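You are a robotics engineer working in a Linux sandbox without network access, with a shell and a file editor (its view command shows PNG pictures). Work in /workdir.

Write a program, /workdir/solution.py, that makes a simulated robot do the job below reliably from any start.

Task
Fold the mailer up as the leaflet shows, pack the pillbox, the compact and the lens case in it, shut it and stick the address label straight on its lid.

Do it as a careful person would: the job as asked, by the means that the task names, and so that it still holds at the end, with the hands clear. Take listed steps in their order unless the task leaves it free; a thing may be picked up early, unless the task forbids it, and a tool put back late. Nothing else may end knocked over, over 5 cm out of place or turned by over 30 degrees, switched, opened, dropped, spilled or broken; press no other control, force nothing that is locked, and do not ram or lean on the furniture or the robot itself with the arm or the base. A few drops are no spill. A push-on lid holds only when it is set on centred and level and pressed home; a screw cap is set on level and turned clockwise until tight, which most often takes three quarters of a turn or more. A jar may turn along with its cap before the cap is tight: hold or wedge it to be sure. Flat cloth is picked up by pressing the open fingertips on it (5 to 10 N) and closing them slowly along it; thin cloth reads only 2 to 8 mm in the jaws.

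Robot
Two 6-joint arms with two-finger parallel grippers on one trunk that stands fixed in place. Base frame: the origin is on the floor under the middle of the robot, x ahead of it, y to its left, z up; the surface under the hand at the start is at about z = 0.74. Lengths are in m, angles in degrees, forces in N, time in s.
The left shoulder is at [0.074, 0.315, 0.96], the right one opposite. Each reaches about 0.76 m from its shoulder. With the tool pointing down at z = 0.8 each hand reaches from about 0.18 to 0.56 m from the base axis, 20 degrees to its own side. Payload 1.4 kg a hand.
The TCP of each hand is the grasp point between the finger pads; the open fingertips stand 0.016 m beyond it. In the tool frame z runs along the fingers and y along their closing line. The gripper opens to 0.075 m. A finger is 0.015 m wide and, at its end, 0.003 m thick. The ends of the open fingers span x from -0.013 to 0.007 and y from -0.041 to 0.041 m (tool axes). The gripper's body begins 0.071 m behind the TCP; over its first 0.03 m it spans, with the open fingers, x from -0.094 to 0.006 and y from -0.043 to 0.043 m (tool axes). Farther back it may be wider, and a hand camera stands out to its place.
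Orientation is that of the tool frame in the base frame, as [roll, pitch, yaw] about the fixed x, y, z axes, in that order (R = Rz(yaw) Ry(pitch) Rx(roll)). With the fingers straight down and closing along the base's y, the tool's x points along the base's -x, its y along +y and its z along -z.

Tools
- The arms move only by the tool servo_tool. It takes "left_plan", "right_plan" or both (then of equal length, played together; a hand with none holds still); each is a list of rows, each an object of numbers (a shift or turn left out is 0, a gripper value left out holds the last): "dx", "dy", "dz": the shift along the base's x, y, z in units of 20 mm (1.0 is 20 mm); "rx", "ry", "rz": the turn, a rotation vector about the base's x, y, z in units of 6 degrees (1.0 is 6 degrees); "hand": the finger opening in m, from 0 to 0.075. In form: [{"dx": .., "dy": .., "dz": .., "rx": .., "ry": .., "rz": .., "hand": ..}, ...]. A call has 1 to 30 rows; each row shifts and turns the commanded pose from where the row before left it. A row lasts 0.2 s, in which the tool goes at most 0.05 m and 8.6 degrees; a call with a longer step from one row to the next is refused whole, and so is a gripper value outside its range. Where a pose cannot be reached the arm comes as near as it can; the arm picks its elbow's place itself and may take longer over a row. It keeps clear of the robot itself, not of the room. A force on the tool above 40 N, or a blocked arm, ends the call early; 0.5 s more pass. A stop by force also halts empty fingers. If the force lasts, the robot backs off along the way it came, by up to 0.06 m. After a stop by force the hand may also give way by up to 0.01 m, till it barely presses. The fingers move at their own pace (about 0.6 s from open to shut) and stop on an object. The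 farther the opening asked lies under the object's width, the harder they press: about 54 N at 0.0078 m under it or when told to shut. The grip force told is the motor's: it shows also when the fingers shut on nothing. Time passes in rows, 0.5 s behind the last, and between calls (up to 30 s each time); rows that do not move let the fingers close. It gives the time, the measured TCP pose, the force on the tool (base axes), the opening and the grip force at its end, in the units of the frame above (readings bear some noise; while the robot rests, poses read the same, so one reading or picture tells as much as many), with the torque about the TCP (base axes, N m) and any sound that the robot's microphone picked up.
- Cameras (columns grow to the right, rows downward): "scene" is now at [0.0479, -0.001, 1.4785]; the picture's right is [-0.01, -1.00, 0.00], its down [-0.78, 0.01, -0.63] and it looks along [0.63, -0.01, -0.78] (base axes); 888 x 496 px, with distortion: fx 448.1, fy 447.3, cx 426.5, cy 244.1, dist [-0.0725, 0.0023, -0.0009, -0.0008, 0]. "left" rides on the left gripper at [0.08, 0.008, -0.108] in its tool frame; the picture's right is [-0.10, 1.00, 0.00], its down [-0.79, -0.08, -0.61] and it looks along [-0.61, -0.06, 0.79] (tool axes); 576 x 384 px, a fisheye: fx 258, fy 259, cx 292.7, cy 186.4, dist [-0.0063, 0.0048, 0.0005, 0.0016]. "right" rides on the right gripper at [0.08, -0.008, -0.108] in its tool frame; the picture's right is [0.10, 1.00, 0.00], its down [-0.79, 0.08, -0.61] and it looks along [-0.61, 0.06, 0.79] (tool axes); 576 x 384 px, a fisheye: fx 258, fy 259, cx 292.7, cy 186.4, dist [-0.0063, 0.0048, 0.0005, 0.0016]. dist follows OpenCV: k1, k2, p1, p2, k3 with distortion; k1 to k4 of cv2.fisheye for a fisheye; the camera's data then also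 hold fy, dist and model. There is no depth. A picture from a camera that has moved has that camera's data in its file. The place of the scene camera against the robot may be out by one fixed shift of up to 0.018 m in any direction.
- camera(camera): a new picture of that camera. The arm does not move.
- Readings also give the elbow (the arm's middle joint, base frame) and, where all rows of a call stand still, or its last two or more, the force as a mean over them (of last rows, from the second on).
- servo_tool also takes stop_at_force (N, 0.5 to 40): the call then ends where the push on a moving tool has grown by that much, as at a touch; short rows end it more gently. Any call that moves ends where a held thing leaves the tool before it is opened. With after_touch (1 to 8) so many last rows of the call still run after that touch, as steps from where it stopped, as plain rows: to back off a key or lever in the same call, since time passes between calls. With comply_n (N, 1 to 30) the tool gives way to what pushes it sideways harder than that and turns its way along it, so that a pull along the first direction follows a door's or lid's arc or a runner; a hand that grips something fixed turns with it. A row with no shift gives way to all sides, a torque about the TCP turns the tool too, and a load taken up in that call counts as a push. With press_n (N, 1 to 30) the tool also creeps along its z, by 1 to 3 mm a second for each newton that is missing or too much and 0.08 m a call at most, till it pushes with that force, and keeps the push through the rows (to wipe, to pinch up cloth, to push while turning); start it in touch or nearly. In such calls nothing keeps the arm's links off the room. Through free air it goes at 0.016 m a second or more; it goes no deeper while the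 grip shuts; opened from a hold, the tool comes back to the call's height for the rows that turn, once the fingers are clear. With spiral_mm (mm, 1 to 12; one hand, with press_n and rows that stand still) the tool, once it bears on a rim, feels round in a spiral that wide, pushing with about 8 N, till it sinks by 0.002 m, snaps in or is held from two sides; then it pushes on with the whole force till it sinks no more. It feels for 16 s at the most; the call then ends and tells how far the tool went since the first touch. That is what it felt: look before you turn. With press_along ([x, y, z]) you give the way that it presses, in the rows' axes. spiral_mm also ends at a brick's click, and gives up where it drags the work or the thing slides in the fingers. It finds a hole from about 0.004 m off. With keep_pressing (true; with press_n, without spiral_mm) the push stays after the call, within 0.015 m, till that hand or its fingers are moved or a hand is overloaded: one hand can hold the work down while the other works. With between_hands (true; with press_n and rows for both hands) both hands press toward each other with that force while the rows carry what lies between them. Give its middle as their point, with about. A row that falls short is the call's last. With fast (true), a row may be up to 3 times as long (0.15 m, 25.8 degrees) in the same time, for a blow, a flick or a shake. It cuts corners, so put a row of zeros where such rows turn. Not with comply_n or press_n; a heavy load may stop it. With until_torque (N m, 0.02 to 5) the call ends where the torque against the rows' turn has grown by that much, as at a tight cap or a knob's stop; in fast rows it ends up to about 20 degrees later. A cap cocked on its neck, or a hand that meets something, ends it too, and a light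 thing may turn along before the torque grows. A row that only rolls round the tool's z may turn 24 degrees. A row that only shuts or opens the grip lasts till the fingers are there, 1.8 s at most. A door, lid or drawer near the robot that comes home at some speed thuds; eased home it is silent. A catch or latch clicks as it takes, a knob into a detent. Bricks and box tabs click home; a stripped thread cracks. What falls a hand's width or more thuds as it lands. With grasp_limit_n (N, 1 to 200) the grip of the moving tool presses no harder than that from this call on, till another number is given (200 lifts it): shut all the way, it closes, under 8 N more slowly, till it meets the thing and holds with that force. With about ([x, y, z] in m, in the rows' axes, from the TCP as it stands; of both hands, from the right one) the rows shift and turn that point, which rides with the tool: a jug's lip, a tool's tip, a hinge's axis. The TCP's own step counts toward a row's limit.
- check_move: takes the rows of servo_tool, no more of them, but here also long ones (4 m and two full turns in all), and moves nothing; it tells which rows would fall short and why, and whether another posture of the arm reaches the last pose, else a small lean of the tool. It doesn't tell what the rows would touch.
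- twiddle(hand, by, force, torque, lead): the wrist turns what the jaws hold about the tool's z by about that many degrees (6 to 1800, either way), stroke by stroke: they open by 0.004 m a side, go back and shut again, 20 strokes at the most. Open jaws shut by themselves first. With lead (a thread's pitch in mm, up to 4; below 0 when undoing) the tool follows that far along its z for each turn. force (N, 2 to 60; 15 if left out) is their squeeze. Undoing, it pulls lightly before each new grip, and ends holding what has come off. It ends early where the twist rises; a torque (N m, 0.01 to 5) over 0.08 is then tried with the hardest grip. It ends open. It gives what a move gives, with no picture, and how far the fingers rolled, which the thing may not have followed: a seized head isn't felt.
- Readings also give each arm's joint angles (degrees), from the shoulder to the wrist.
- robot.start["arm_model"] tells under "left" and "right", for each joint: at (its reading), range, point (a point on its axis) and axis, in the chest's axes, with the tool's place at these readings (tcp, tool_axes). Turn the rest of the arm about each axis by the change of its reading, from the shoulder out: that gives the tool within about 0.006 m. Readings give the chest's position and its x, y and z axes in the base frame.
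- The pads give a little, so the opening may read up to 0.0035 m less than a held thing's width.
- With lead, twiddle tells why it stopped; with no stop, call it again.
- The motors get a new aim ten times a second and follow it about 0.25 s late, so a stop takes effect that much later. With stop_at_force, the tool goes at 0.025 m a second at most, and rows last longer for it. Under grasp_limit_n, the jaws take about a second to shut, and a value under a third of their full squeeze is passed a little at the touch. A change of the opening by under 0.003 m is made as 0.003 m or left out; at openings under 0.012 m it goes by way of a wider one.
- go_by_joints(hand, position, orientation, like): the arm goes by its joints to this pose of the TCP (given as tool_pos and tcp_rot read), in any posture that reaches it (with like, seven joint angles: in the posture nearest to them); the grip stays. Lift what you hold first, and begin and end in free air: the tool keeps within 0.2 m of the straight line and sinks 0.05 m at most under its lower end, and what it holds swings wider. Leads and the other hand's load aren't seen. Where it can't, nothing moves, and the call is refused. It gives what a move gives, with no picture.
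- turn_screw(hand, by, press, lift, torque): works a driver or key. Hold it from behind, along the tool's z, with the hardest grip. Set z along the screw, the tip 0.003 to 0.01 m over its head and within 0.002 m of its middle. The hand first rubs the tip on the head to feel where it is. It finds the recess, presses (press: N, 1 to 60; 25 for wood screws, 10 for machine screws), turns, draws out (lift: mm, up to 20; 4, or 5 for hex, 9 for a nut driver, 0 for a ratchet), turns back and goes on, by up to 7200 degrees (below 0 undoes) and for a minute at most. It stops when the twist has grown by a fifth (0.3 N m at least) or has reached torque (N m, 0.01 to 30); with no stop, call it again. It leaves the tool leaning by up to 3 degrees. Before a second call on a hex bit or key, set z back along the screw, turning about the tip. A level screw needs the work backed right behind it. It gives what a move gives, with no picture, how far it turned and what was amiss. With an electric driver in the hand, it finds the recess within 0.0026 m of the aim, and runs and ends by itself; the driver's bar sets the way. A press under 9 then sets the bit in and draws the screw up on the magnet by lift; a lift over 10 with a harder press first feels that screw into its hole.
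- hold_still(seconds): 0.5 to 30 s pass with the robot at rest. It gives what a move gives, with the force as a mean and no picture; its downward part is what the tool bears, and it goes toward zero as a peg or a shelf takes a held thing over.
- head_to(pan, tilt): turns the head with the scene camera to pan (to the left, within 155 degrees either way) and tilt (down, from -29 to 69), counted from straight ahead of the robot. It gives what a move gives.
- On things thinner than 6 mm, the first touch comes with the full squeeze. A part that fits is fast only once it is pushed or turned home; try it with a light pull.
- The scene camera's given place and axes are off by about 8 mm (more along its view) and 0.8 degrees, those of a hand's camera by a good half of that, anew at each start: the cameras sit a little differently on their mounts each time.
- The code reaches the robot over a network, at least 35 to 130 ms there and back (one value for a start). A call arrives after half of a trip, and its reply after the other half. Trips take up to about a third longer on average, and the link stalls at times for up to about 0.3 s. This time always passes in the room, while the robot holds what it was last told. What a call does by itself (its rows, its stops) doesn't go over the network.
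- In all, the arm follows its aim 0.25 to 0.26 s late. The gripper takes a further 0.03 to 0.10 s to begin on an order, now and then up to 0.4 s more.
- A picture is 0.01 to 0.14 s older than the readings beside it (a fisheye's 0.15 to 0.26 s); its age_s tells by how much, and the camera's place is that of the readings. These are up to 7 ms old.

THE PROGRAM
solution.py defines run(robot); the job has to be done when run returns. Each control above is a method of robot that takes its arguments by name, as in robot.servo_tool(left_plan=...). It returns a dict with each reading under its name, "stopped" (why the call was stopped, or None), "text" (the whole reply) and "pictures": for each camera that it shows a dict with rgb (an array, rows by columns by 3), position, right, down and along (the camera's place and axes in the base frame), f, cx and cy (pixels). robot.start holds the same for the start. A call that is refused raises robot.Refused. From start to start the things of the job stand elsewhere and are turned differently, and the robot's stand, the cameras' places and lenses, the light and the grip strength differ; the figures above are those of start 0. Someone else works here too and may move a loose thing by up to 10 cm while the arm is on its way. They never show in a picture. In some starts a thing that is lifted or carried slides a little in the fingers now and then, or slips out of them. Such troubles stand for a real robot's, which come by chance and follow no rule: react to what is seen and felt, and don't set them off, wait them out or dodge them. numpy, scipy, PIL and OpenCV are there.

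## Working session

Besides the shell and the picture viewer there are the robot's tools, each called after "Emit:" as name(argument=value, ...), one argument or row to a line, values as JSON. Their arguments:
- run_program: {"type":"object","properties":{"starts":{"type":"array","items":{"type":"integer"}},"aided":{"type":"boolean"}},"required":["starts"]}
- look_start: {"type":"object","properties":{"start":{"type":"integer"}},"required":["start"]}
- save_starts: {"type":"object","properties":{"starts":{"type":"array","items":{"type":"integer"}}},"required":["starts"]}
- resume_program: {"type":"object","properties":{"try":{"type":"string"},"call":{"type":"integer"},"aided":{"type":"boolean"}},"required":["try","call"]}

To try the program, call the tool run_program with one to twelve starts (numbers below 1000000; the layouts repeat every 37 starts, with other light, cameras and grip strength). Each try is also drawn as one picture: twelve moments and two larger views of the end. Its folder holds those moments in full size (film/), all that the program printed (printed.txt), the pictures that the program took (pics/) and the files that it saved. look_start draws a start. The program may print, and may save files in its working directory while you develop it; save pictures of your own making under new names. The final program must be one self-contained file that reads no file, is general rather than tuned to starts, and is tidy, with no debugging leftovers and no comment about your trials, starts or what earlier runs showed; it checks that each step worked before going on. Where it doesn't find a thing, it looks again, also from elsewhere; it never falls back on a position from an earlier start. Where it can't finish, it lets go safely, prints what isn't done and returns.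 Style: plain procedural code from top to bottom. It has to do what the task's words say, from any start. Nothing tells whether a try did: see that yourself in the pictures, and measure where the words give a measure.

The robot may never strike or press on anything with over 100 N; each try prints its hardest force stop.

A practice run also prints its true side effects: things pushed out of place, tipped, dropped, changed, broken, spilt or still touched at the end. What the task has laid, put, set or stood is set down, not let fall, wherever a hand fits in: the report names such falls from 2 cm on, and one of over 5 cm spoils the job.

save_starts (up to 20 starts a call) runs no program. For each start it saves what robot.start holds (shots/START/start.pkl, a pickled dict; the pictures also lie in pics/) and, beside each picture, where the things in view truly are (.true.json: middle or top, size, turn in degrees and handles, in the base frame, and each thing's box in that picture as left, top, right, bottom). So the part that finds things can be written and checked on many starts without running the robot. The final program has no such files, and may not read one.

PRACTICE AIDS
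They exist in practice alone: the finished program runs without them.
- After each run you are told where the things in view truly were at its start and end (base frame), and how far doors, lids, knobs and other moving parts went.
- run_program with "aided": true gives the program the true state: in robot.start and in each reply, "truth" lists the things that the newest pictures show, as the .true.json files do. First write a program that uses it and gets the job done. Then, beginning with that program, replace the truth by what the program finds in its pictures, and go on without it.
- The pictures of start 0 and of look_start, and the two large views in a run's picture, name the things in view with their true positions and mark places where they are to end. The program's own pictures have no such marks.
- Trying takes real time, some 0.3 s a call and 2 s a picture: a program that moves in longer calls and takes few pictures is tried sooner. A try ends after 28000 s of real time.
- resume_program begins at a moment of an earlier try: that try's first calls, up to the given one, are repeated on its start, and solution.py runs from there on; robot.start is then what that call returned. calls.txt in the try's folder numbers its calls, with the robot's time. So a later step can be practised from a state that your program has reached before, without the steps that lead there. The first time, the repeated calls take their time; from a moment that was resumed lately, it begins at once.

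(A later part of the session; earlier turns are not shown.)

```bash
cd /workdir/src; cat kin.py cam.py model.py tips.py motion.py
```

```text
import itertools
import math
import re
import numpy as np
import cv2
from scipy.optimize import least_squares
from scipy.spatial import cKDTree
from scipy.spatial.transform import Rotation as Rot

TABLE = 0.74
SIDE = {'left': 1.0, 'right': -1.0}
Q_LOW = np.radians([-148, -88, 2, -88, -88, -118])
Q_HIGH = np.radians([148, 118, 175, 88, 88, 118])


def rx(a):
    c, s = math.cos(a), math.sin(a)
    return np.array([[1, 0, 0], [0, c, -s], [0, s, c]])


def ry(a):
    c, s = math.cos(a), math.sin(a)
    return np.array([[c, 0, s], [0, 1, 0], [-s, 0, c]])


def rz(a):
    c, s = math.cos(a), math.sin(a)
    return np.array([[c, -s, 0], [s, c, 0], [0, 0, 1]])


def frame(R=None, p=(0, 0, 0)):
    T = np.eye(4)
    if R is not None:
        T[:3, :3] = R
    T[:3, 3] = p
    return T


def inv(T):
    return frame(T[:3, :3].T, -T[:3, :3].T @ T[:3, 3])


def apply(T, pts):
    return np.asarray(pts, float) @ T[:3, :3].T + T[:3, 3]


def rotvec(R):
    return cv2.Rodrigues(np.ascontiguousarray(R))[0].ravel()


def rotmat(v):
    return cv2.Rodrigues(np.asarray(v, float).reshape(3, 1))[0]


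def unit(v):
    v = np.asarray(v, float)
    return v / np.linalg.norm(v)


def links(hand, q):
    """Frames of the six joints and of the TCP."""
    out = []
    T = frame(None, (0.06, 0.3 * SIDE[hand], 0.96))
    steps = ((rz, (0, 0, 0)), (ry, (0.02, 0, 0)), (ry, (0, 0, 0.264)), (ry, (-0.06, 0, 0.245)),
             (rx, (0, 0, 0.074)), (rz, (0, 0, 0)))
    for (turn, shift), a in zip(steps, q):
        T = T @ frame(turn(a), shift)
        out.append(T)
    out.append(T @ frame(None, (0.044, 0, 0.1663)))
    return out


def fk(hand, q):
    return links(hand, q)[-1]


def ik(hand, T):
    """Joint angles for a TCP pose, and the margin (rad) to the nearest limit; below 0 if out of reach."""
    R = T[:3, :3]
    w = T[:3, 3] - R @ (0.044, 0, 0.1663) - (0.06, 0.3 * SIDE[hand], 0.96)
    q1 = math.atan2(w[1], w[0])
    M = rz(-q1) @ R
    q5 = math.asin(max(-1.0, min(1.0, -M[1, 2])))
    pitch = math.atan2(M[0, 2], M[2, 2])
    if pitch < -0.5:
        pitch += 2 * math.pi
    q6 = math.atan2(M[1, 0], M[1, 1])
    r = math.hypot(w[0], w[1]) - 0.02 - 0.074 * math.sin(pitch)
    z = w[2] - 0.074 * math.cos(pitch)
    a, b, bend = 0.264, math.hypot(0.06, 0.245), math.atan2(0.06, 0.245)
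    c = (r * r + z * z - a * a - b * b) / (2 * a * b)
    e = math.acos(max(-1.0, min(1.0, c)))
    q2 = math.atan2(r, z) - math.atan2(b * math.sin(e), a + b * math.cos(e))
    q3 = e + bend
    q = np.array([q1, q2, q3, pitch - q2 - q3, q5, q6])
    margin = min(np.min(q - Q_LOW), np.min(Q_HIGH - q), e - 0.2 if c < 1 else -0.2 - 3 * (c - 1))
    return q, margin


def read_pose(reply, hand):
    R = Rot.from_euler('xyz', reply[hand + '_tcp_rot'], degrees=True).as_matrix()
    return frame(R, reply[hand + '_tool_pos'])


def read_joints(reply, hand):
    a = reply[hand + '_joint angles']
    s = -SIDE[hand]
    return np.radians([s * a[0], a[1], a[3], a[4], s * (a[5] - 90), s * a[6]])


def blend(A, B, s):
    R = rotmat(rotvec(B[:3, :3] @ A[:3, :3].T) * s) @ A[:3, :3]
    return frame(R, A[:3, 3] + s * (B[:3, 3] - A[:3, 3]))


def row_between(A, B):
    d = (B[:3, 3] - A[:3, 3]) / 0.02
    w = np.degrees(rotvec(B[:3, :3] @ A[:3, :3].T)) / 6
    return dict(zip(('dx', 'dy', 'dz', 'rx', 'ry', 'rz'), map(float, np.r_[d, w])))


def pose(p, heading, pitch=0, roll=0, point=(0, 0, 0)):
    """A hand pose with its point at p. heading: where the camera's side faces; the wrist leans to that side by
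    pitch and to the tool's +y by roll (degrees)."""
    R = rz(math.radians(heading)) @ rx(math.radians(180 + roll)) @ ry(-math.radians(pitch))
    return frame(R, np.asarray(p, float) - R @ point)


def planar(x, y, yaw=0):
    return frame(rz(math.radians(yaw)), (x, y, 0))


def yaw_of(T):
    return math.degrees(math.atan2(T[1, 0], T[0, 0]))


def moved(T, x=0.0, y=0.0, z=0.0):
    return frame(None, (x, y, z)) @ T


def up(T, z):
    return moved(T, z=z)


def cam_pose(pic):
    R = np.array([pic['right'], pic['down'], pic['along']], float).T
    u, _, vt = np.linalg.svd(R)
    return frame(u @ vt, pic['position'])


def lens(pic, P):
    """Pixels of points that are given in the camera's axes."""
    P = np.asarray(P, float)
    k = pic['dist']
    if pic['model'] == 'fisheye':
        r = np.hypot(P[..., 0], P[..., 1]) + 1e-9
        t = np.arctan2(r, P[..., 2])
        t2 = t * t
        d = t * (1 + t2 * (k[0] + t2 * (k[1] + t2 * (k[2] + t2 * k[3])))) / r
        x, y = P[..., 0] * d, P[..., 1] * d
    else:
        z = np.maximum(P[..., 2], 1e-3)
        a, b = P[..., 0] / z, P[..., 1] / z
        r2 = np.minimum(a * a + b * b, 3.0)
        d = 1 + r2 * (k[0] + r2 * (k[1] + r2 * k[4]))
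        x = a * d + 2 * k[2] * a * b + k[3] * (r2 + 2 * a * a)
        y = b * d + k[2] * (r2 + 2 * b * b) + 2 * k[3] * a * b
    return np.stack([pic['f'] * x + pic['cx'], pic['fy'] * y + pic['cy']], -1)


def project(pic, C, pts):
    return lens(pic, apply(inv(C), pts))


def rays(pic, uv):
    """Unit directions, in the camera's axes, of pixels."""
    K = np.array([[pic['f'], 0, pic['cx']], [0, pic['fy'], pic['cy']], [0, 0, 1]])
    uv = np.asarray(uv, float).reshape(-1, 1, 2)
    D = np.asarray(pic['dist'], float)
    if pic['model'] == 'fisheye':
        xy = cv2.fisheye.undistortPoints(uv, K, D)
    else:
        xy = cv2.undistortPoints(uv, K, D)
    d = np.c_[xy.reshape(-1, 2), np.ones(len(xy))]
    return d / np.linalg.norm(d, axis=1, keepdims=True)


def on_plane(pic, C, uv, z):
    d = rays(pic, uv) @ C[:3, :3].T
    return C[:3, 3] + d * ((z - C[2, 3]) / d[:, 2:])


def sample(img, uv):
    uv = np.asarray(uv, np.float32)
    return cv2.remap(img, uv[..., 0], uv[..., 1], cv2.INTER_LINEAR, borderMode=cv2.BORDER_CONSTANT)


# The mailer's own axes: origin in the middle of its floor, x toward the lid, y to the left, z up.
CARD = 0.003


def mirrored(half):
    return half + [(x, -y) for x, y in half[::-1] if y]


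def make_panels():
    """Name -> (parent, point on the crease, direction from the crease into the panel, outline)."""
    notch = [(-0.1195 + 0.011 * math.sin(a), 0.011 * math.cos(a)) for a in np.radians([0, 30, 60, 90])]
    notch[-1] = (notch[-1][0], 0)
    corner = [(0.268 + 0.02 * math.sin(a), 0.054 + 0.02 * math.cos(a)) for a in np.radians([0, 30, 60, 90])]
    P = {'floor': (None, (0, 0), (1, 0), mirrored([(-0.0565, 0.088), (0.0565, 0.088)])),
         'front': ('floor', (-0.0565, 0), (-1, 0), mirrored([(-0.0565, 0.085), (-0.1195, 0.085)] + notch)),
         'back': ('floor', (0.0565, 0), (1, 0), mirrored([(0.0565, 0.085), (0.1195, 0.085)])),
         'lid': ('back', (0.1195, 0), (1, 0), mirrored([(0.1195, 0.077), (0.229, 0.077)])),
         'tuck': ('lid', (0.229, 0), (1, 0), mirrored([(0.229, 0.074)] + corner))}
    ear = [(0.060, 0.085), (0.060, 0.136), (0.063, 0.140), (0.1035, 0.140), (0.116, 0.113), (0.1175, 0.085)]
    wing = [(0.122, 0.077), (0.128, 0.097), (0.143, 0.1145), (0.171, 0.133), (0.205, 0.133), (0.223, 0.077)]
    for name, s in SIDE.items():
        def put(part, parent, y, outline):
            P[name + ' ' + part] = (parent, (0, s * y), (0, s), [(a, s * b) for a, b in outline])
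        put('front ear', 'front', 0.085, [(-x, y) for x, y in ear])
        put('back ear', 'back', 0.085, ear)
        put('wing', 'lid', 0.077, wing)
        put('outer', 'floor', 0.088, [(-0.058, 0.088), (-0.058, 0.1513), (0.058, 0.1513), (0.058, 0.088)])
        put('top', name + ' outer', 0.1513, [(-0.054, 0.1513), (-0.054, 0.158), (0.054, 0.158), (0.054, 0.1513)])
        put('inner', name + ' top', 0.158, [(-0.054, 0.158), (-0.052, 0.2215), (0.052, 0.2215), (0.054, 0.158)])
    return P


PANELS = make_panels()


def panel_frames(angles):
    """For each panel, the map from the flat blank to the folded one; angles in degrees."""
    F = {}
    for name, (parent, point, out, _) in PANELS.items():
        if parent is None:
            F[name] = np.eye(4)
            continue
        R = rotmat(np.array([out[1], -out[0], 0.0]) * math.radians(angles.get(name, 0.0)))
        p = np.array([point[0], point[1], 0.0])
        F[name] = F[parent] @ frame(R, p - R @ p)
    return F


def inside(outline, xy):
    """Which of the points lie in the polygon."""
    a = np.asarray(outline)
    b = np.roll(a, -1, 0)
    x, y = xy[..., 0, None], xy[..., 1, None]
    cross = (a[:, 1] > y) != (b[:, 1] > y)
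    at = a[:, 0] + (y - a[:, 1]) * (b[:, 0] - a[:, 0]) / (b[:, 1] - a[:, 1] + 1e-12)
    return (cross & (x < at)).sum(-1) % 2 == 1


def make_rim(step=0.004):
    """Points along the blank's cut edges: panel, place and outward normal."""
    names, pts, normals = [], [], []
    for name, (_, _, _, outline) in PANELS.items():
        a = np.array(outline)
        for p, q in zip(a, np.roll(a, -1, 0)):
            n = max(1, int(round(np.linalg.norm(q - p) / step)))
            out = unit([q[1] - p[1], p[0] - q[0]])
            if inside(a, (p + q) / 2 + out * 0.0005):
                out = -out
            for t in (np.arange(n) + 0.5) / n:
                x = p + t * (q - p)
                if not any(inside(v[3], x + out * 0.0005) for v in PANELS.values()):
                    names.append(name), pts.append([*x, 0]), normals.append([*out, 0])
    return np.array(names), np.array(pts), np.array(normals)


RIM_PANEL, RIM, RIM_OUT = make_rim()


def find_tips(pic):
    """Pixels of the two open fingertips in a hand picture, or None."""
    grey = cv2.GaussianBlur(pic['rgb'].astype(np.float32).mean(2), (0, 0), 0.6)
    found = []
    for x0, x1 in ((185, 275), (315, 405)):
        part = cv2.resize(grey[120:225, x0:x1], None, fx=4, fy=4, interpolation=cv2.INTER_CUBIC)
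        dark, light = np.percentile(part[-60:], 10), np.percentile(part, 70)
        _, label = cv2.connectedComponents((part < dark + 0.35 * (light - dark)).astype(np.uint8))
        finger = label == np.bincount(label[-1], minlength=2)[1:].argmax() + 1
        ys, xs = np.nonzero(finger)
        if len(ys) < 4000 or ys.min() < 24:
            return None
        y, x = ys.min(), int(xs[ys <= ys.min() + 3].mean())
        a, b = max(x - 40, 0), x + 40
        light = np.median(part[y - 20:y - 8, a:b])
        dark = np.percentile(part[y + 20:y + 50, a:b], 8)
        ys, xs = np.nonzero(part[y - 12:y + 40, a:b] < (light + dark) / 2)
        if light < 1.6 * dark or not len(ys):
            return None
        top = ys.min()
        if not 20 < np.ptp(xs[(ys > top + 14) & (ys <= top + 24)]) < 46:
            return None
        u = xs[ys <= top + 16].mean() + a
        found.append(((u + 0.5) / 4 - 0.5 + x0, (top + y - 12) / 4 - 0.5 + 120))
    return np.array(found)


# The joints are springs behind dry friction: how stiff they are, and how far they trail their aim
# when they go down and when they go up.
STIFF = np.array([80.0, 80.0, 80.0, 10.0, 10.0, 10.0])
TRAIL = np.radians([[-0.38, -2.1, -1.1, -1.35, -0.95, -0.72], [0.38, 1.5, 0.75, 1.1, 0.9, 0.72]])
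PLAY = np.radians([0.25, 0.05, 0.0, 0.1, 0.2, 0.08])
MOST_BIAS = np.radians([1.2, 1.5, 1.2, 5, 5, 3])
TIP = 0.016
WIDE = 0.075
NO_PUSH = np.zeros(6)

S = {}


class Failed(Exception):
    """A step could not be done."""


def begin(robot):
    S.clear()
    S.update(robot=robot, reply=robot.start, heard=0)
    for hand in SIDE:
        T = read_pose(robot.start, hand)
        mount = inv(T) @ cam_pose(robot.start['pictures'][hand])
        S[hand] = dict(aim=T, want=ik(hand, T)[0], way=np.zeros(6), push=NO_PUSH, trail=TRAIL.copy(),
                       grip=min(robot.start[hand + '_gripper_width'], WIDE), offset=np.zeros(6), play=PLAY.copy(), bias=np.zeros(6),
                       mount=mount, eye=mount)


def jacobian(hand, q):
    L = links(hand, q)
    axes = [T[:3, a] for T, a in zip(L, (2, 1, 1, 1, 0, 2))]
    return np.array([np.r_[np.cross(a, L[-1][:3, 3] - T[:3, 3]), a] for a, T in zip(axes, L)]).T


def motor_angles(hand):
    return ik(hand, read_pose(S['reply'], hand))[0]


def joints(hand):
    """The true joint angles, as far as they are known."""
    H = S[hand]
    return motor_angles(hand) + H['offset'] - H['play'] * H['way']


def to_tip(T):
    return T @ frame(None, (0, 0, TIP))


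def tip_ik(hand, T):
    return ik(hand, T @ frame(None, (0, 0, -TIP)))


def where(hand):
    """Pose of the point between the fingertips."""
    return to_tip(fk(hand, joints(hand)))


def wanted(hand):
    return to_tip(fk(hand, S[hand]['want']))


def wrench(push):
    """A force, or a force and a torque, as six numbers."""
    return np.r_[push, 0, 0, 0][:6]


def send(rows, again=True, **options):
    """rows: hand -> list of (joint angles, opening, push). The aim leads by the friction and the push."""
    aims = {}
    for hand, path in rows.items():
        H = S[hand]
        aims[hand] = [(H['aim'], H['grip'])]
        for q, grip, push in path:
            H['way'] = np.clip(H['way'] + (q - H['want']) / np.radians(0.06), -1, 1)
            lead = H['trail'].mean(0) + H['way'] * (np.diff(H['trail'], axis=0)[0] / 2 + H['play'])
            lead = lead + jacobian(hand, q).T @ push / STIFF + H['bias'] - H['offset']
            H['aim'] = fk(hand, np.clip(q + lead, Q_LOW + 0.005, Q_HIGH - 0.005))
            H['want'], H['grip'], H['push'] = q, grip, push
            aims[hand].append((H['aim'], grip))
    done, now = 0, {hand: a.pop(0)[0] for hand, a in aims.items()}
    while done < len(path):
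        plans, owner = {hand + '_plan': [] for hand in rows}, []
        for k in range(done, len(path)):
            steps = {hand: row_between(now[hand], a[k][0]) for hand, a in aims.items()}
            size = np.array([list(row.values()) for row in steps.values()])
            parts = int(max(np.linalg.norm(size[:, :3], axis=1).max() / 2.4, np.linalg.norm(size[:, 3:], axis=1).max() / 1.38)) + 1
            if owner and len(owner) + parts > 30:
                break
            owner += [k] * parts
            for hand, row in steps.items():
                opening = float(np.clip(aims[hand][k][1], 0, WIDE))
                plans[hand + '_plan'] += [dict({n: v / parts for n, v in row.items()}, hand=opening)] * parts
                now[hand] = aims[hand][k][0]
        reply = S['reply'] = S['robot'].servo_tool(**plans, **options)
        said(reply)  #dev
        S['heard'] += 'click' in reply['text']
        if 'out of reach' in reply['text']:
            raise Failed('an arm could not get where it had to')
        done = owner[-1] + 1
        if reply['stopped']:
            # A stop sets the aims of both hands back to where they are.
            for hand in SIDE:
                S[hand]['aim'] = now[hand] = read_pose(reply, hand)
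            row = re.search(r'row (\d+)', reply['stopped'])
            go_on = 'held thing' in reply['stopped'] and row
            if not go_on:
                for hand in rows:
                    S[hand].update(way=np.zeros(6), push=NO_PUSH, bias=np.zeros(6))
                    S[hand]['want'] = joints(hand)
            for hand in SIDE:
                if hand not in rows and again:
                    send({hand: [(S[hand]['want'], S[hand]['grip'], S[hand]['push'])] * 2}, again=False)
            if not go_on:
                return False
            done = owner[int(row.group(1)) - 1]
    for hand in rows:
        S[hand]['aim'] = now[hand]
    return True


def move(speed=0.12, rest=1, options=None, **paths):
    """Lead the fingertips through their paths together. A path is a pose or a list of poses, each alone or
    as (pose, opening, push), where None keeps what was; paths of several poses keep step with each other."""
    count = max(len(p) if isinstance(p, list) else 1 for p in paths.values())
    keys = {}
    for hand, path in paths.items():
        H = S[hand]
        keys[hand] = [(wanted(hand), H['grip'], H['push'])]
        for key in path if isinstance(path, list) else [path]:
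            key = (key + (None,) * 2)[:3] if isinstance(key, tuple) else (key, None, None)
            keys[hand].append(tuple(old if new is None else new for old, new in zip(keys[hand][-1], key)))
        keys[hand] += [keys[hand][-1]] * (count + 1 - len(keys[hand]))
    rows = {hand: [] for hand in paths}
    for k in range(count):
        n = 1
        for key in keys.values():
            A, B = key[k][0], key[k + 1][0]
            way = max(np.linalg.norm(B[:3, 3] - A[:3, 3]), 0.2 * np.linalg.norm(rotvec(B[:3, :3] @ A[:3, :3].T)))
            n = max(n, math.ceil(way / (0.2 * speed) - 0.01))
        for hand, key in keys.items():
            (A, g0, f0), (B, g1, f1) = key[k], key[k + 1]
            for i in range(1, n + 1):
                q, margin = tip_ik(hand, blend(A, B, i / n))
                if margin < 0:
                    note('REACH', hand, np.degrees(q), B[:3, 3] * 1000)  #dev
                    raise Failed('a place is out of the %s hand\'s reach' % hand)
                rows[hand].append((q, g0 + (g1 - g0) * i / n, wrench(f0) + (wrench(f1) - wrench(f0)) * i / n))
    for path in rows.values():
        path += [path[-1]] * rest
    return send(rows, **(options or {}))


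def settle(*hands, within=0.001, tries=4):
    """In free air: learn the friction from what is missing, and close the gap."""
    for _ in range(tries):
        rows = {}
        for hand in hands:
            H = S[hand]
            gap = H['want'] - joints(hand)
            miss = jacobian(hand, H['want']) @ gap
            if np.linalg.norm(miss[:3]) < within and np.linalg.norm(miss[3:]) < 10 * within:
                continue
            for j in np.nonzero(np.abs(gap) > np.radians(0.05))[0]:
                if abs(H['way'][j]) > 0.9:
                    k = int(H['way'][j] > 0)
                    H['trail'][k, j] = np.clip(H['trail'][k, j] + 0.75 * gap[j], TRAIL[k, j] - 0.017, TRAIL[k, j] + 0.017)
                if gap[j] * H['way'][j] > 0 or abs(gap[j]) > np.radians(0.15):
                    H['way'][j] = np.sign(gap[j])
            rows[hand] = [(H['want'], H['grip'], H['push'])] * 2
        if not rows:
            return
        send(rows)


def make_up(hand, gain=0.7):
    """Under load: add what the joints fell short by to their lead. Gives how far the fingertips are off."""
    H = S[hand]
    gap = H['want'] - joints(hand)
    H['bias'] = np.clip(H['bias'] + gain * gap, -MOST_BIAS, MOST_BIAS)
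    return np.linalg.norm(where(hand)[:3, 3] - wanted(hand)[:3, 3])


def unload(hand):
    S[hand].update(bias=np.zeros(6), push=NO_PUSH)


def stay(hand, rows=3, grip=None, **options):
    """Keep the hand where it is for some rows, with another opening if one is given."""
    H = S[hand]
    send({hand: [(H['want'], H['grip'] if grip is None else grip, H['push'])] * rows}, **options)


def relax(hand, grip):
    """Take all load off the hand where it has got to, then open it."""
    unload(hand)
    S[hand].update(way=np.zeros(6))
    S[hand].update(want=joints(hand))
    stay(hand)
    stay(hand, 3, grip, grasp_limit_n=200)


def wait(seconds):
    S['reply'] = S['robot'].hold_still(seconds=seconds)


def width(hand):
    return S['reply'][hand + '_gripper_width']


def reach_margin(hand, poses):
    return min(tip_ik(hand, T)[1] for T in poses)


def resync(hand):
    """In free air: give the arm its aim outright, whatever it was told before."""
    aim = S[hand]['aim']
    S['reply'] = S['robot'].go_by_joints(hand=hand, position=aim[:3, 3].tolist(),
                                         orientation=Rot.from_matrix(aim[:3, :3]).as_euler('xyz', degrees=True).tolist())


def park(*hands, wide=False):
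    x, y = (0.22, 0.52) if wide else (0.27, 0.4)
    for hand in hands:
        unload(hand)
    move(0.2, **{hand: pose((x, y * SIDE[hand], 0.94), 180) for hand in hands})


def picture(camera):
    pic = S['robot'].camera(camera=camera)['pictures'][camera]
    keep(camera, pic)  #dev
    return pic


def eye_of(hand):
    return fk(hand, joints(hand)) @ S[hand]['eye']
```

```bash
cd /workdir/src; cat flat.py card.py things.py look.py
```

```text
OPEN_RIM = np.array([not any(inside(v[3], (p + n * 0.006)[:2]) for v in PANELS.values()) for p, n in zip(RIM, RIM_OUT)])


def nudge(x):
    return frame(rotmat(x[3:6]), x[:3])


def fit_blank(pic, X, reaches=(24, 18, 14, 10, 8, 6, 4, 3)):
    """Refine X, the flat blank's pose in the camera's axes, on its outline. Also gives the number of points that fit."""
    pts, out = RIM[OPEN_RIM] + (0, 0, CARD / 2), RIM_OUT[OPEN_RIM]
    rgb = cv2.GaussianBlur(pic['rgb'].astype(np.float32), (0, 0), 0.7)
    blue = np.log(rgb[..., 2] + 8)
    for reach in reaches:
        P = apply(X, pts)
        uv = lens(pic, P)
        along = lens(pic, apply(X, pts + np.cross(out, (0, 0, 0.001)))) - uv
        across = np.c_[along[:, 1], -along[:, 0]] / (np.linalg.norm(along, axis=1, keepdims=True) + 1e-9)
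        across *= np.sign((across * (lens(pic, apply(X, pts + out * 0.001)) - uv)).sum(1))[:, None]
        s = np.arange(-reach - 2, reach + 2.01, 0.5)
        line = uv[:, None] + across[:, None] * s[None, :, None]
        level, red = sample(blue, line), sample(rgb[..., 0], line)
        drop = level[:, :-4] - level[:, 4:]
        drop[np.minimum(red[:, 4:], red[:, :-4]) < 0.42 * np.percentile(red[:, 0], 70)] = 0
        k = np.clip(drop.argmax(1), 1, drop.shape[1] - 2)
        a, b, c = (drop[np.arange(len(k)), k + d] for d in (-1, 0, 1))
        target = uv + across * (s[2:-2][k] + 0.5 * np.clip((a - c) / (2 * (a - 2 * b + c) - 1e-9), -1, 1))[:, None]
        seen = (b > 0.1) & (a > 0) & (c > 0) & (P[:, 2] > 0.02)
        scale = max(0.5, reach / 6)
        for _ in range(4):
            P = apply(X, pts)
            uv = lens(pic, P)
            miss = ((target - uv) * across).sum(1)
            J = np.stack([((lens(pic, apply(nudge(e), P)) - uv) * across).sum(1) for e in np.eye(6) * 1e-4], 1) / 1e-4
            w = seen / (scale ** 2 + miss ** 2)
            info = J.T @ (J * w[:, None])
            X = nudge(np.linalg.solve(info + np.diag([1e4] * 3 + [400] * 3), J.T @ (w * miss))) @ X
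    good = seen & (np.abs(miss) < 1.2)
    return X, int(good.sum()) * (good.sum() > 0.72 * seen.sum())


def calibrate(views, tips, box):
    """Joint offsets, joint play and camera mounts from views of the flat blank. Gives its pose and the misfit."""
    ends = np.array([(0.0055, -0.0396, TIP), (0.0055, 0.0396, TIP)])

    def unpack(p):
        parts = {hand: p[3 + 18 * i:21 + 18 * i] for i, hand in enumerate(SIDE)}
        return box @ frame(rz(p[2]), (p[0], p[1], 0)), parts

    def misses(p):
        B, parts = unpack(p)
        out = [p[:3] / (0.02, 0.02, 0.05)]
        for hand, x in parts.items():
            eye = S[hand]['mount'] @ nudge(x[12:])
            out += [x[:6] / 0.025, (x[6:12] - PLAY) / 0.002, x[12:] / ([0.005] * 3 + [0.008] * 3)]
            if hand in tips:
                out.append((project(tips[hand][0], eye, ends) - tips[hand][1]).ravel() / 0.4)
            for view in views:
                if view['hand'] == hand:
                    T = to_tip(fk(hand, view['q'] + x[:6] - x[6:12] * view['way']))
                    D = inv(T) @ to_tip(B @ inv(view['X']) @ inv(eye))
                    out += [D[:3, 3] / 0.0008, rotvec(D[:3, :3]) / 0.005]
        return np.concatenate(out)

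    fit = least_squares(misses, np.zeros(39), loss='soft_l1', f_scale=2.0, x_scale=0.01, max_nfev=25)
    B, parts = unpack(fit.x)
    for hand, x in parts.items():
        H = S[hand]
        H['want'] = H['want'] + x[:6] - H['offset']
        H.update(offset=x[:6], play=x[6:12], eye=H['mount'] @ nudge(x[12:]))
    return B, np.sqrt(np.mean(fit.fun ** 2))


def make_creases(step=0.004):
    """Points along the creases: the panel that turns about them, their place and the way into that panel."""
    names, pts, ways = [], [], []
    for name, (parent, point, out, outline) in PANELS.items():
        ends = np.array([p for p in outline if abs(np.subtract(p, point) @ out) < 1e-6])
        if parent:
            n = int(np.linalg.norm(ends[-1] - ends[0]) / step)
            for t in (np.arange(n) + 0.5) / n:
                names.append(name), pts.append([*(ends[0] + t * (ends[-1] - ends[0])), 0]), ways.append([*out, 0])
    return np.array(names), np.array(pts), np.array(ways, float)


def make_chart():
    """The flat blank, a pixel to the millimetre, with the number of the panel in each pixel."""
    chart = np.full((512, 512), 255, np.uint8)
    for k, panel in enumerate(PANELS.values()):
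        cv2.fillPoly(chart, [np.round(np.array(panel[3])[:, ::-1] * 1000 + (255, 150)).astype(np.int32)], k)
    return chart


NAMES = list(PANELS)
CREASE_PANEL, CREASE, CREASE_IN = make_creases()
EDGE = np.r_[RIM, CREASE]
EDGE_OUT = np.r_[RIM_OUT, -CREASE_IN]
EDGE_PANEL = np.array([NAMES.index(n) for n in [*RIM_PANEL, *CREASE_PANEL]])
EDGE_PARENT = np.array([NAMES.index(n) for n in [*RIM_PANEL, *(PANELS[n][0] for n in CREASE_PANEL)]])
CHART = make_chart()
ARM_BLOCKS = ((1, (-0.05, -0.055, -0.03), (0.05, 0.055, 0.3)), (2, (-0.11, -0.05, -0.04), (-0.01, 0.05, 0.28)),
              (3, (-0.095, -0.04, -0.035), (0.035, 0.04, 0.108)), (6, (-0.096, -0.05, -0.17), (0.008, 0.05, -0.06)),
              (6, (0, -0.022, -0.128), (0.1, 0.022, -0.093)), (6, (-0.06, -0.055, -0.06), (0.008, 0.055, -0.02)),
              (6, (-0.03, -0.045, -0.02), (0.008, 0.045, TIP)))


def card_edges(angles, eye):
    """The folded card's edges that show from eye, in the mailer's axes: their places, their directions,
    how far each shows as a dark cut rather than as a step, and their panels."""
    F = np.array(list(panel_frames(angles).values()))
    R = F[EDGE_PANEL, :3, :3]
    P = np.einsum('nij,nj->ni', R, EDGE) + F[EDGE_PANEL, :3, 3]
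    out, face, other = np.einsum('nij,nj->ni', R, EDGE_OUT), R[:, :, 2], F[EDGE_PARENT, :3, 2]
    view = eye - P
    view /= np.linalg.norm(view, axis=1, keepdims=True)
    crease = EDGE_PANEL != EDGE_PARENT
    cut = np.clip((out * view).sum(1) / 0.4, 0, 1) * ~crease * (P[:, 2] > 0.004)
    middle = (face + other) / 2
    P = P + middle * (np.sign((middle * view).sum(1)) * (1 - cut) * CARD / 2)[:, None]
    seen = ~crease | ((face * other).sum(1) < 0.85)
    for k, T in enumerate(F):
        a, b = (P + view * 0.004 - T[:3, 3]) @ T[:3, :3], (eye - T[:3, 3]) @ T[:3, :3]
        hit = a[:, :2] + (b[:2] - a[:, :2]) * (a[:, 2] / (a[:, 2] - b[2] + 1e-9))[:, None]
        i, j = np.clip(hit * 1000 + (150.5, 255.5), 0, 511).astype(int).T
        seen &= (a[:, 2] * b[2] > 0) | (CHART[i, j] != k) | (EDGE_PANEL == k) | (EDGE_PARENT == k)
    return P[seen], np.cross(out, face)[seen], cut[seen], EDGE_PANEL[seen]


def arms_in(pic, C):
    """Mask of the pixels that the arms may cover."""
    mask = np.zeros(pic['rgb'].shape[:2], np.uint8)
    for hand in SIDE:
        L = links(hand, joints(hand))
        for k, low, high in ARM_BLOCKS:
            uv = project(pic, C, apply(L[k], list(itertools.product(*zip(low, high)))))
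            cv2.fillConvexPoly(mask, cv2.convexHull(np.round(uv).astype(np.int32)), 1)
    return cv2.dilate(mask, np.ones((7, 7), np.uint8))


def edge_maps(pic, hidden):
    """For eight directions, how much each pixel looks like a step and like a dark line; 0 is no evidence."""
    level = cv2.GaussianBlur(np.log(pic['rgb'].astype(np.float32) + 10), (0, 0), 0.8)
    gy, gx = np.gradient(level, axis=(0, 1))
    grey = level.mean(2)
    xx, yy, xy = (cv2.Sobel(grey, -1, i, j, ksize=3) / 4 for i, j in ((2, 0), (0, 2), (1, 1)))
    maps = np.zeros((2, 8) + grey.shape, np.float32)
    for k in range(8):
        c, s = math.cos(k * math.pi / 8), math.sin(k * math.pi / 8)
        across, along = c * gx + s * gy, c * gy - s * gx
        step = np.maximum(np.abs(across).max(2) - 0.7 * np.abs(along).max(2), 0)
        line = np.maximum(c * c * xx + 2 * c * s * xy + s * s * yy, 0)
        maps[:, k] = step / (step + 0.06) - 0.22, line / (line + 0.05) - 0.15
    return maps * (hidden == 0)


def evidence(pic, maps, X, edges, shifts=np.zeros((1, 3))):
    """How well each edge is borne out, with the mailer at X in the camera's axes and moved by each of the shifts."""
    P, along, cut, _ = edges
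    at = lens(pic, apply(X, P))
    d = lens(pic, apply(X, P + along * 0.004)) - at
    length = np.linalg.norm(d, axis=1)
    # Edges that fall on each other in the picture share their evidence.
    pairs = cKDTree(at).query_pairs(3.0, output_type='ndarray').T
    near = np.exp(-((at[pairs[0]] - at[pairs[1]]) ** 2).sum(1) / 2.9)
    crowd = length + sum(np.bincount(a, near * length[b], len(at)) for a, b in (pairs, pairs[::-1]))
    way = np.round(np.arctan2(d[:, 0], -d[:, 1]) * 8 / math.pi).astype(int) % 8
    height, width = maps.shape[2:]
    uv = np.clip(lens(pic, apply(X, P + shifts[:, None])), 0, (width - 1, height - 1)).astype(np.float32)
    uv[..., 1] += way * height
    step, line = (sample(m.reshape(-1, width), uv) for m in maps)
    return (cut * line + (1 - cut) * step) * length / np.maximum(crowd, 3.0)


def place_card(pic, C, maps, B, edges, reach, step, turns):
    """The best pose on a grid around B."""
    line = np.arange(-reach, reach + step / 2, step)
    shifts = np.array([(x, y, 0) for x in line for y in line])
    scores = np.array([evidence(pic, maps, inv(C) @ B @ planar(0, 0, a), edges, shifts).sum(1) for a in turns])
    i, j = np.unravel_index(scores.argmax(), scores.shape)
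    return B @ planar(0, 0, turns[i]) @ frame(None, shifts[j])


def search_card(pic, C, maps, B, angles, reach, turn):
    """The mailer's rough pose, far and wide around B."""
    wide = np.array([[cv2.blur(cv2.dilate(m, np.ones((5, 5))), (3, 3)) for m in kind] for kind in maps])
    edges = [e[::4] for e in card_edges(angles, apply(inv(B), C[:3, 3]))]
    return place_card(pic, C, wide, B, edges, reach, 0.008, np.arange(-turn, turn + 1, 4))


def fit_card(pic, C, maps, B, guess, free):
    """The mailer's pose near B and its free angles, each within its range. Also gives how well they fit (0 to 1)."""
    angles = dict(guess)

    def edges():
        return card_edges(angles, apply(inv(B), C[:3, 3]))

    def scan(name, values):
        scores = []
        for angles[name] in values:
            scores.append(evidence(pic, maps, inv(C) @ B, edges()).sum() - 0.02 * abs(angles[name] - guess.get(name, 0)))
        angles[name] = float(values[np.argmax(scores)])

    B = place_card(pic, C, maps, B, [e[::2] for e in edges()], 0.016, 0.002, np.arange(-7, 7.1, 1))
    for size in (1, 0.5, 0.2):
        for name, (low, high) in free.items():
            near = np.clip(angles.get(name, 0) + size * np.arange(-5, 5.1), low, high)
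            scan(name, np.arange(low, high + 1, 1.5) if size == 1 else near)
        B = place_card(pic, C, maps, B, edges(), 0.004 * size, 0.001 * size, np.arange(-3, 4) * 0.5 * size)
    found = evidence(pic, maps, inv(C) @ B, edges())[0]
    return B, angles, found.sum() / (np.count_nonzero(found) + 40) / 0.33


def disc(x, r):
    return [(x + r * math.cos(a), r * math.sin(a)) for a in np.arange(24) * math.pi / 12]


def oblong(x, length, width):
    return [(x + i * length / 2, j * width / 2) for i, j in ((1, 1), (-1, 1), (-1, -1), (1, -1))]


def tints(view):
    """How much each pixel has of each tint; the view's colours are shares of the table's."""
    r, g, b = np.moveaxis(view, -1, 0)
    bluish = np.clip((b / (r + 0.05) - 1.75) / 0.3, 0, 1)
    return {'pink': np.clip(np.minimum(r, b) - g, 0, 1) / 0.4, 'green': np.clip(g - np.maximum(r, 0.78 * b), 0, 1) / 0.3,
            'blue': bluish * b / 1.7, 'slate': bluish * np.clip(b / 0.7, 0, 1), 'white': np.minimum(b, 2 * r) / 1.5}


# For each thing: the height of its top, the turn after which it looks the same, and the parts of its top as
# (tint, outline, how much that tint counts against it when seen round the outline).
LOOKS = {'pillbox': (0.018, 180, [('blue', oblong(0, 0.098, 0.032), 0.5)]),
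         'compact': (0.017, 1, [('pink', disc(0, 0.027), 0.5)]),
         'lens case': (0.017, 360, [('green', disc(0.016, 0.0135), 0.5), ('white', disc(-0.016, 0.0135), 0.7)]),
         'board': (0.01, 180, [('slate', oblong(0, 0.126, 0.246), 0.5)]),
         'label': (0.075, 360, [('white', oblong(0, 0.09, 0.06), 1.0), ('slate', oblong(0.072, 0.045, 0.11), 0.0)])}


def plan_view(pic, C, x, y, z):
    """The picture laid on the level z over the grid of x and y, in shares of the table's colour."""
    grid = np.stack(np.broadcast_arrays(x[:, None], y, z), -1)
    rgb = pic['rgb'].astype(np.float32)
    r, g, b = np.moveaxis(rgb, -1, 0) + 1
    wood = (r > 1.12 * g) & (g > 1.25 * b) & (r > 0.35 * np.percentile(r, 95))
    table = np.median(rgb[wood], 0) if wood.mean() > 0.03 else np.percentile(r, 70) * np.array([1, 0.78, 0.52])
    return (sample(rgb, project(pic, C, grid)) / table).astype(np.float32)


def match(pic, C, name, z, middle, reach, step, turns):
    """The pose within reach of middle at which the thing's top, on the level z, fits best, and its score."""
    parts = LOOKS[name][2]
    half = int((max(np.linalg.norm(part[1], axis=1).max() for part in parts) + 0.008) / step) + 1
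    line = np.arange(-half - int(reach / step), half + int(reach / step) + 1) * step
    tint = tints(plan_view(pic, C, middle[0] + line, middle[1] + line, z))
    best = (None, -9)
    for turn in turns:
        R, score = rz(math.radians(turn)), 0
        for colour, outline, against in parts:
            inner = np.zeros((2 * half + 1,) * 2, np.uint8)
            corners = (np.array(outline) @ R[:2, :2].T)[:, ::-1] / step + half
            cv2.fillPoly(inner, [np.round(corners * 16).astype(np.int32)], 255, cv2.LINE_AA, 4)
            ring = cv2.dilate(inner, cv2.getStructuringElement(cv2.MORPH_ELLIPSE, (2 * int(0.006 / step) + 1,) * 2)) - inner
            kernel = (inner / inner.sum() - against * (ring / ring.sum())).astype(np.float32)
            score = score + cv2.matchTemplate(tint[colour], kernel, cv2.TM_CCORR) / len(parts)
        i, j = np.unravel_index(score.argmax(), score.shape)
        if score[i, j] > best[1]:
            best = frame(R, (middle[0] + line[half + i], middle[1] + line[half + j], z)), float(score[i, j])
    return best


def find(pic, C, name, base, middle, reach):
    """Pose of the top of a thing that stands on the level base, and its score."""
    height, period, _ = LOOKS[name]
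    T, _ = match(pic, C, name, base + height, middle, reach, 0.003, np.arange(0, period, 9))
    return match(pic, C, name, base + height, T[:2, 3], 0.008, 0.001, yaw_of(T) + np.arange(-8, 9, 1 if period > 1 else 99))


FLOOR = TABLE + CARD / 2
SURVEY = (((0.0, 0.03, 0.08), 150, 10, 0), ((-0.03, 0.02, 0.07), 80, 13, -21), ((0.02, 0.0, 0.07), 130, 35, 0),
          ((-0.06, -0.03, 0.07), 220, 5, 14), ((0.03, 0.07, 0.07), 180, 0, 25), ((-0.07, 0.03, 0.08), 130, -3, -9),
          ((0.0, 0.06, 0.09), 200, 30, 25))


def mirror(hand, T):
    """What is a pose for the left hand, as the same pose for this hand on its own side."""
    m = np.array([1, SIDE[hand], 1, 1])
    return T * m * m[:, None]


def find_blank():
    """A scene picture, and the flat blank's pose in that camera's axes."""
    for tilt in (56, 50, 63):
        S['reply'] = S['robot'].head_to(pan=0, tilt=tilt)
        pic = picture('scene')
        C = cam_pose(pic)
        maps = edge_maps(pic, arms_in(pic, C))
        B = search_card(pic, C, maps, frame(None, (0.44, -0.04, FLOOR)), {}, 0.3, 88)
        X, count = fit_blank(pic, inv(C) @ fit_card(pic, C, maps, B, {}, {})[0], (8, 6, 4, 3, 3))
        note('blank', count, (C @ X)[:3, 3] * 1000, yaw_of(C @ X))  #dev
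        if count > 300:
            return pic, X
    raise Failed('the flat mailer is not to be seen')


def survey(hand, B):
    """Pictures of the blank from this hand in several postures."""
    base = np.array([0.06, 0.3 * SIDE[hand], FLOOR])
    middle = base + unit(B[:3, 3] - base) * min(np.linalg.norm(B[:3, 3] - base), 0.49)
    above = moved(mirror(hand, pose((-0.04, 0.08, 0.15), 150)), *middle)
    move(0.2, **{hand: (above, WIDE)})
    views = []
    for key in SURVEY:
        T = moved(mirror(hand, pose(*key)), *middle)
        if reach_margin(hand, [blend(wanted(hand), T, s) for s in (0.25, 0.5, 0.75, 1)]) > 0.05:
            move(rest=2, **{hand: T})
            settle(hand, within=0.002, tries=1)
            views.append(dict(hand=hand, pic=picture(hand), q=motor_angles(hand), way=S[hand]['way'].copy()))
    move(0.2, **{hand: above})
    park(hand, wide=True)
    return views


def fit_views(views, B):
    """Find the blank in the hands' pictures and calibrate the arms on them."""
    tips = {}
    for hand in SIDE:
        found = [(v['pic'], t) for v in views if v['hand'] == hand for t in [find_tips(v['pic'])] if t is not None]
        note('tips', hand, [t.ravel() for _, t in found])  #dev
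        if found:
            tips[hand] = found[0][0], np.median([t for _, t in found], 0)
    starts = [planar(x, y) for x in (0, -0.018, 0.018) for y in (0, -0.018, 0.018)]
    for _ in range(3):
        for v in views:
            H = S[v['hand']]
            X = inv(fk(v['hand'], v['q'] + H['offset'] - H['play'] * v['way']) @ H['eye']) @ B
            v['X'], v['count'] = max((fit_blank(v['pic'], X @ start) for start in starts), key=lambda fit: fit[1])
        good = [v for v in views if v['count'] > 110]
        B, misfit = calibrate(good, tips, B)
        starts = starts[:1]
        note('calibrated', [v['count'] for v in views], '%.2f' % misfit, B[:3, 3] * 1000, yaw_of(B))  #dev
    return B, misfit < 1.6 and all(sum(v['hand'] == hand for v in good) > 3 and hand in tips for hand in SIDE)


def get_bearings():
    """Find the blank, and on it learn where the hands and all cameras truly are."""
    park('left', 'right', wide=True)
    pic, X = find_blank()
    for _ in range(3):
        before = cam_pose(pic) @ X
        B = up(planar(*before[:2, 3], yaw_of(before)), FLOOR)
        views = survey('left', B) + survey('right', B)
        pic, X = find_blank()
        shift = inv(before) @ cam_pose(pic) @ X
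        if np.linalg.norm(shift[:2, 3]) > 0.004 or abs(yaw_of(shift)) > 1:
            continue
        B, good = fit_views(views, B)
        if good:
            S.update(box=B, scene=B @ inv(X), angles={})
            calibrated()  #dev
            return
    raise Failed('the arms could not be calibrated on the blank')


def look(guess=None, free=None):
    """Update the mailer's pose, and those of its angles that are free within a range, from the scene camera."""
    angles, free = {**S['angles'], **(guess or {})}, free or {}
    for _ in range(2):
        pic, C = picture('scene'), S['scene']
        maps = edge_maps(pic, arms_in(pic, C))
        near = fit_card(pic, C, maps, S['box'], angles, free)
        far = fit_card(pic, C, maps, search_card(pic, C, maps, S['box'], angles, 0.12, 32), angles, free)
        B, found, fit = far if far[2] > near[2] + 0.04 else near
        looked(B, found, free, fit, near[2])  #dev
        if fit > 0.22:
            shift = np.linalg.norm(B[:3, 3] - S['box'][:3, 3])
            S.update(box=B, angles=found)
            return shift
    raise Failed('the mailer is not to be seen')


def has_moved():
    """Whether the mailer lies elsewhere than it did; the arms may hide much of it."""
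    B = S['box']
    if look() > 0.006 or abs(yaw_of(inv(B) @ S['box'])) > 2.5:
        return True
    S['box'] = B
    return False
```

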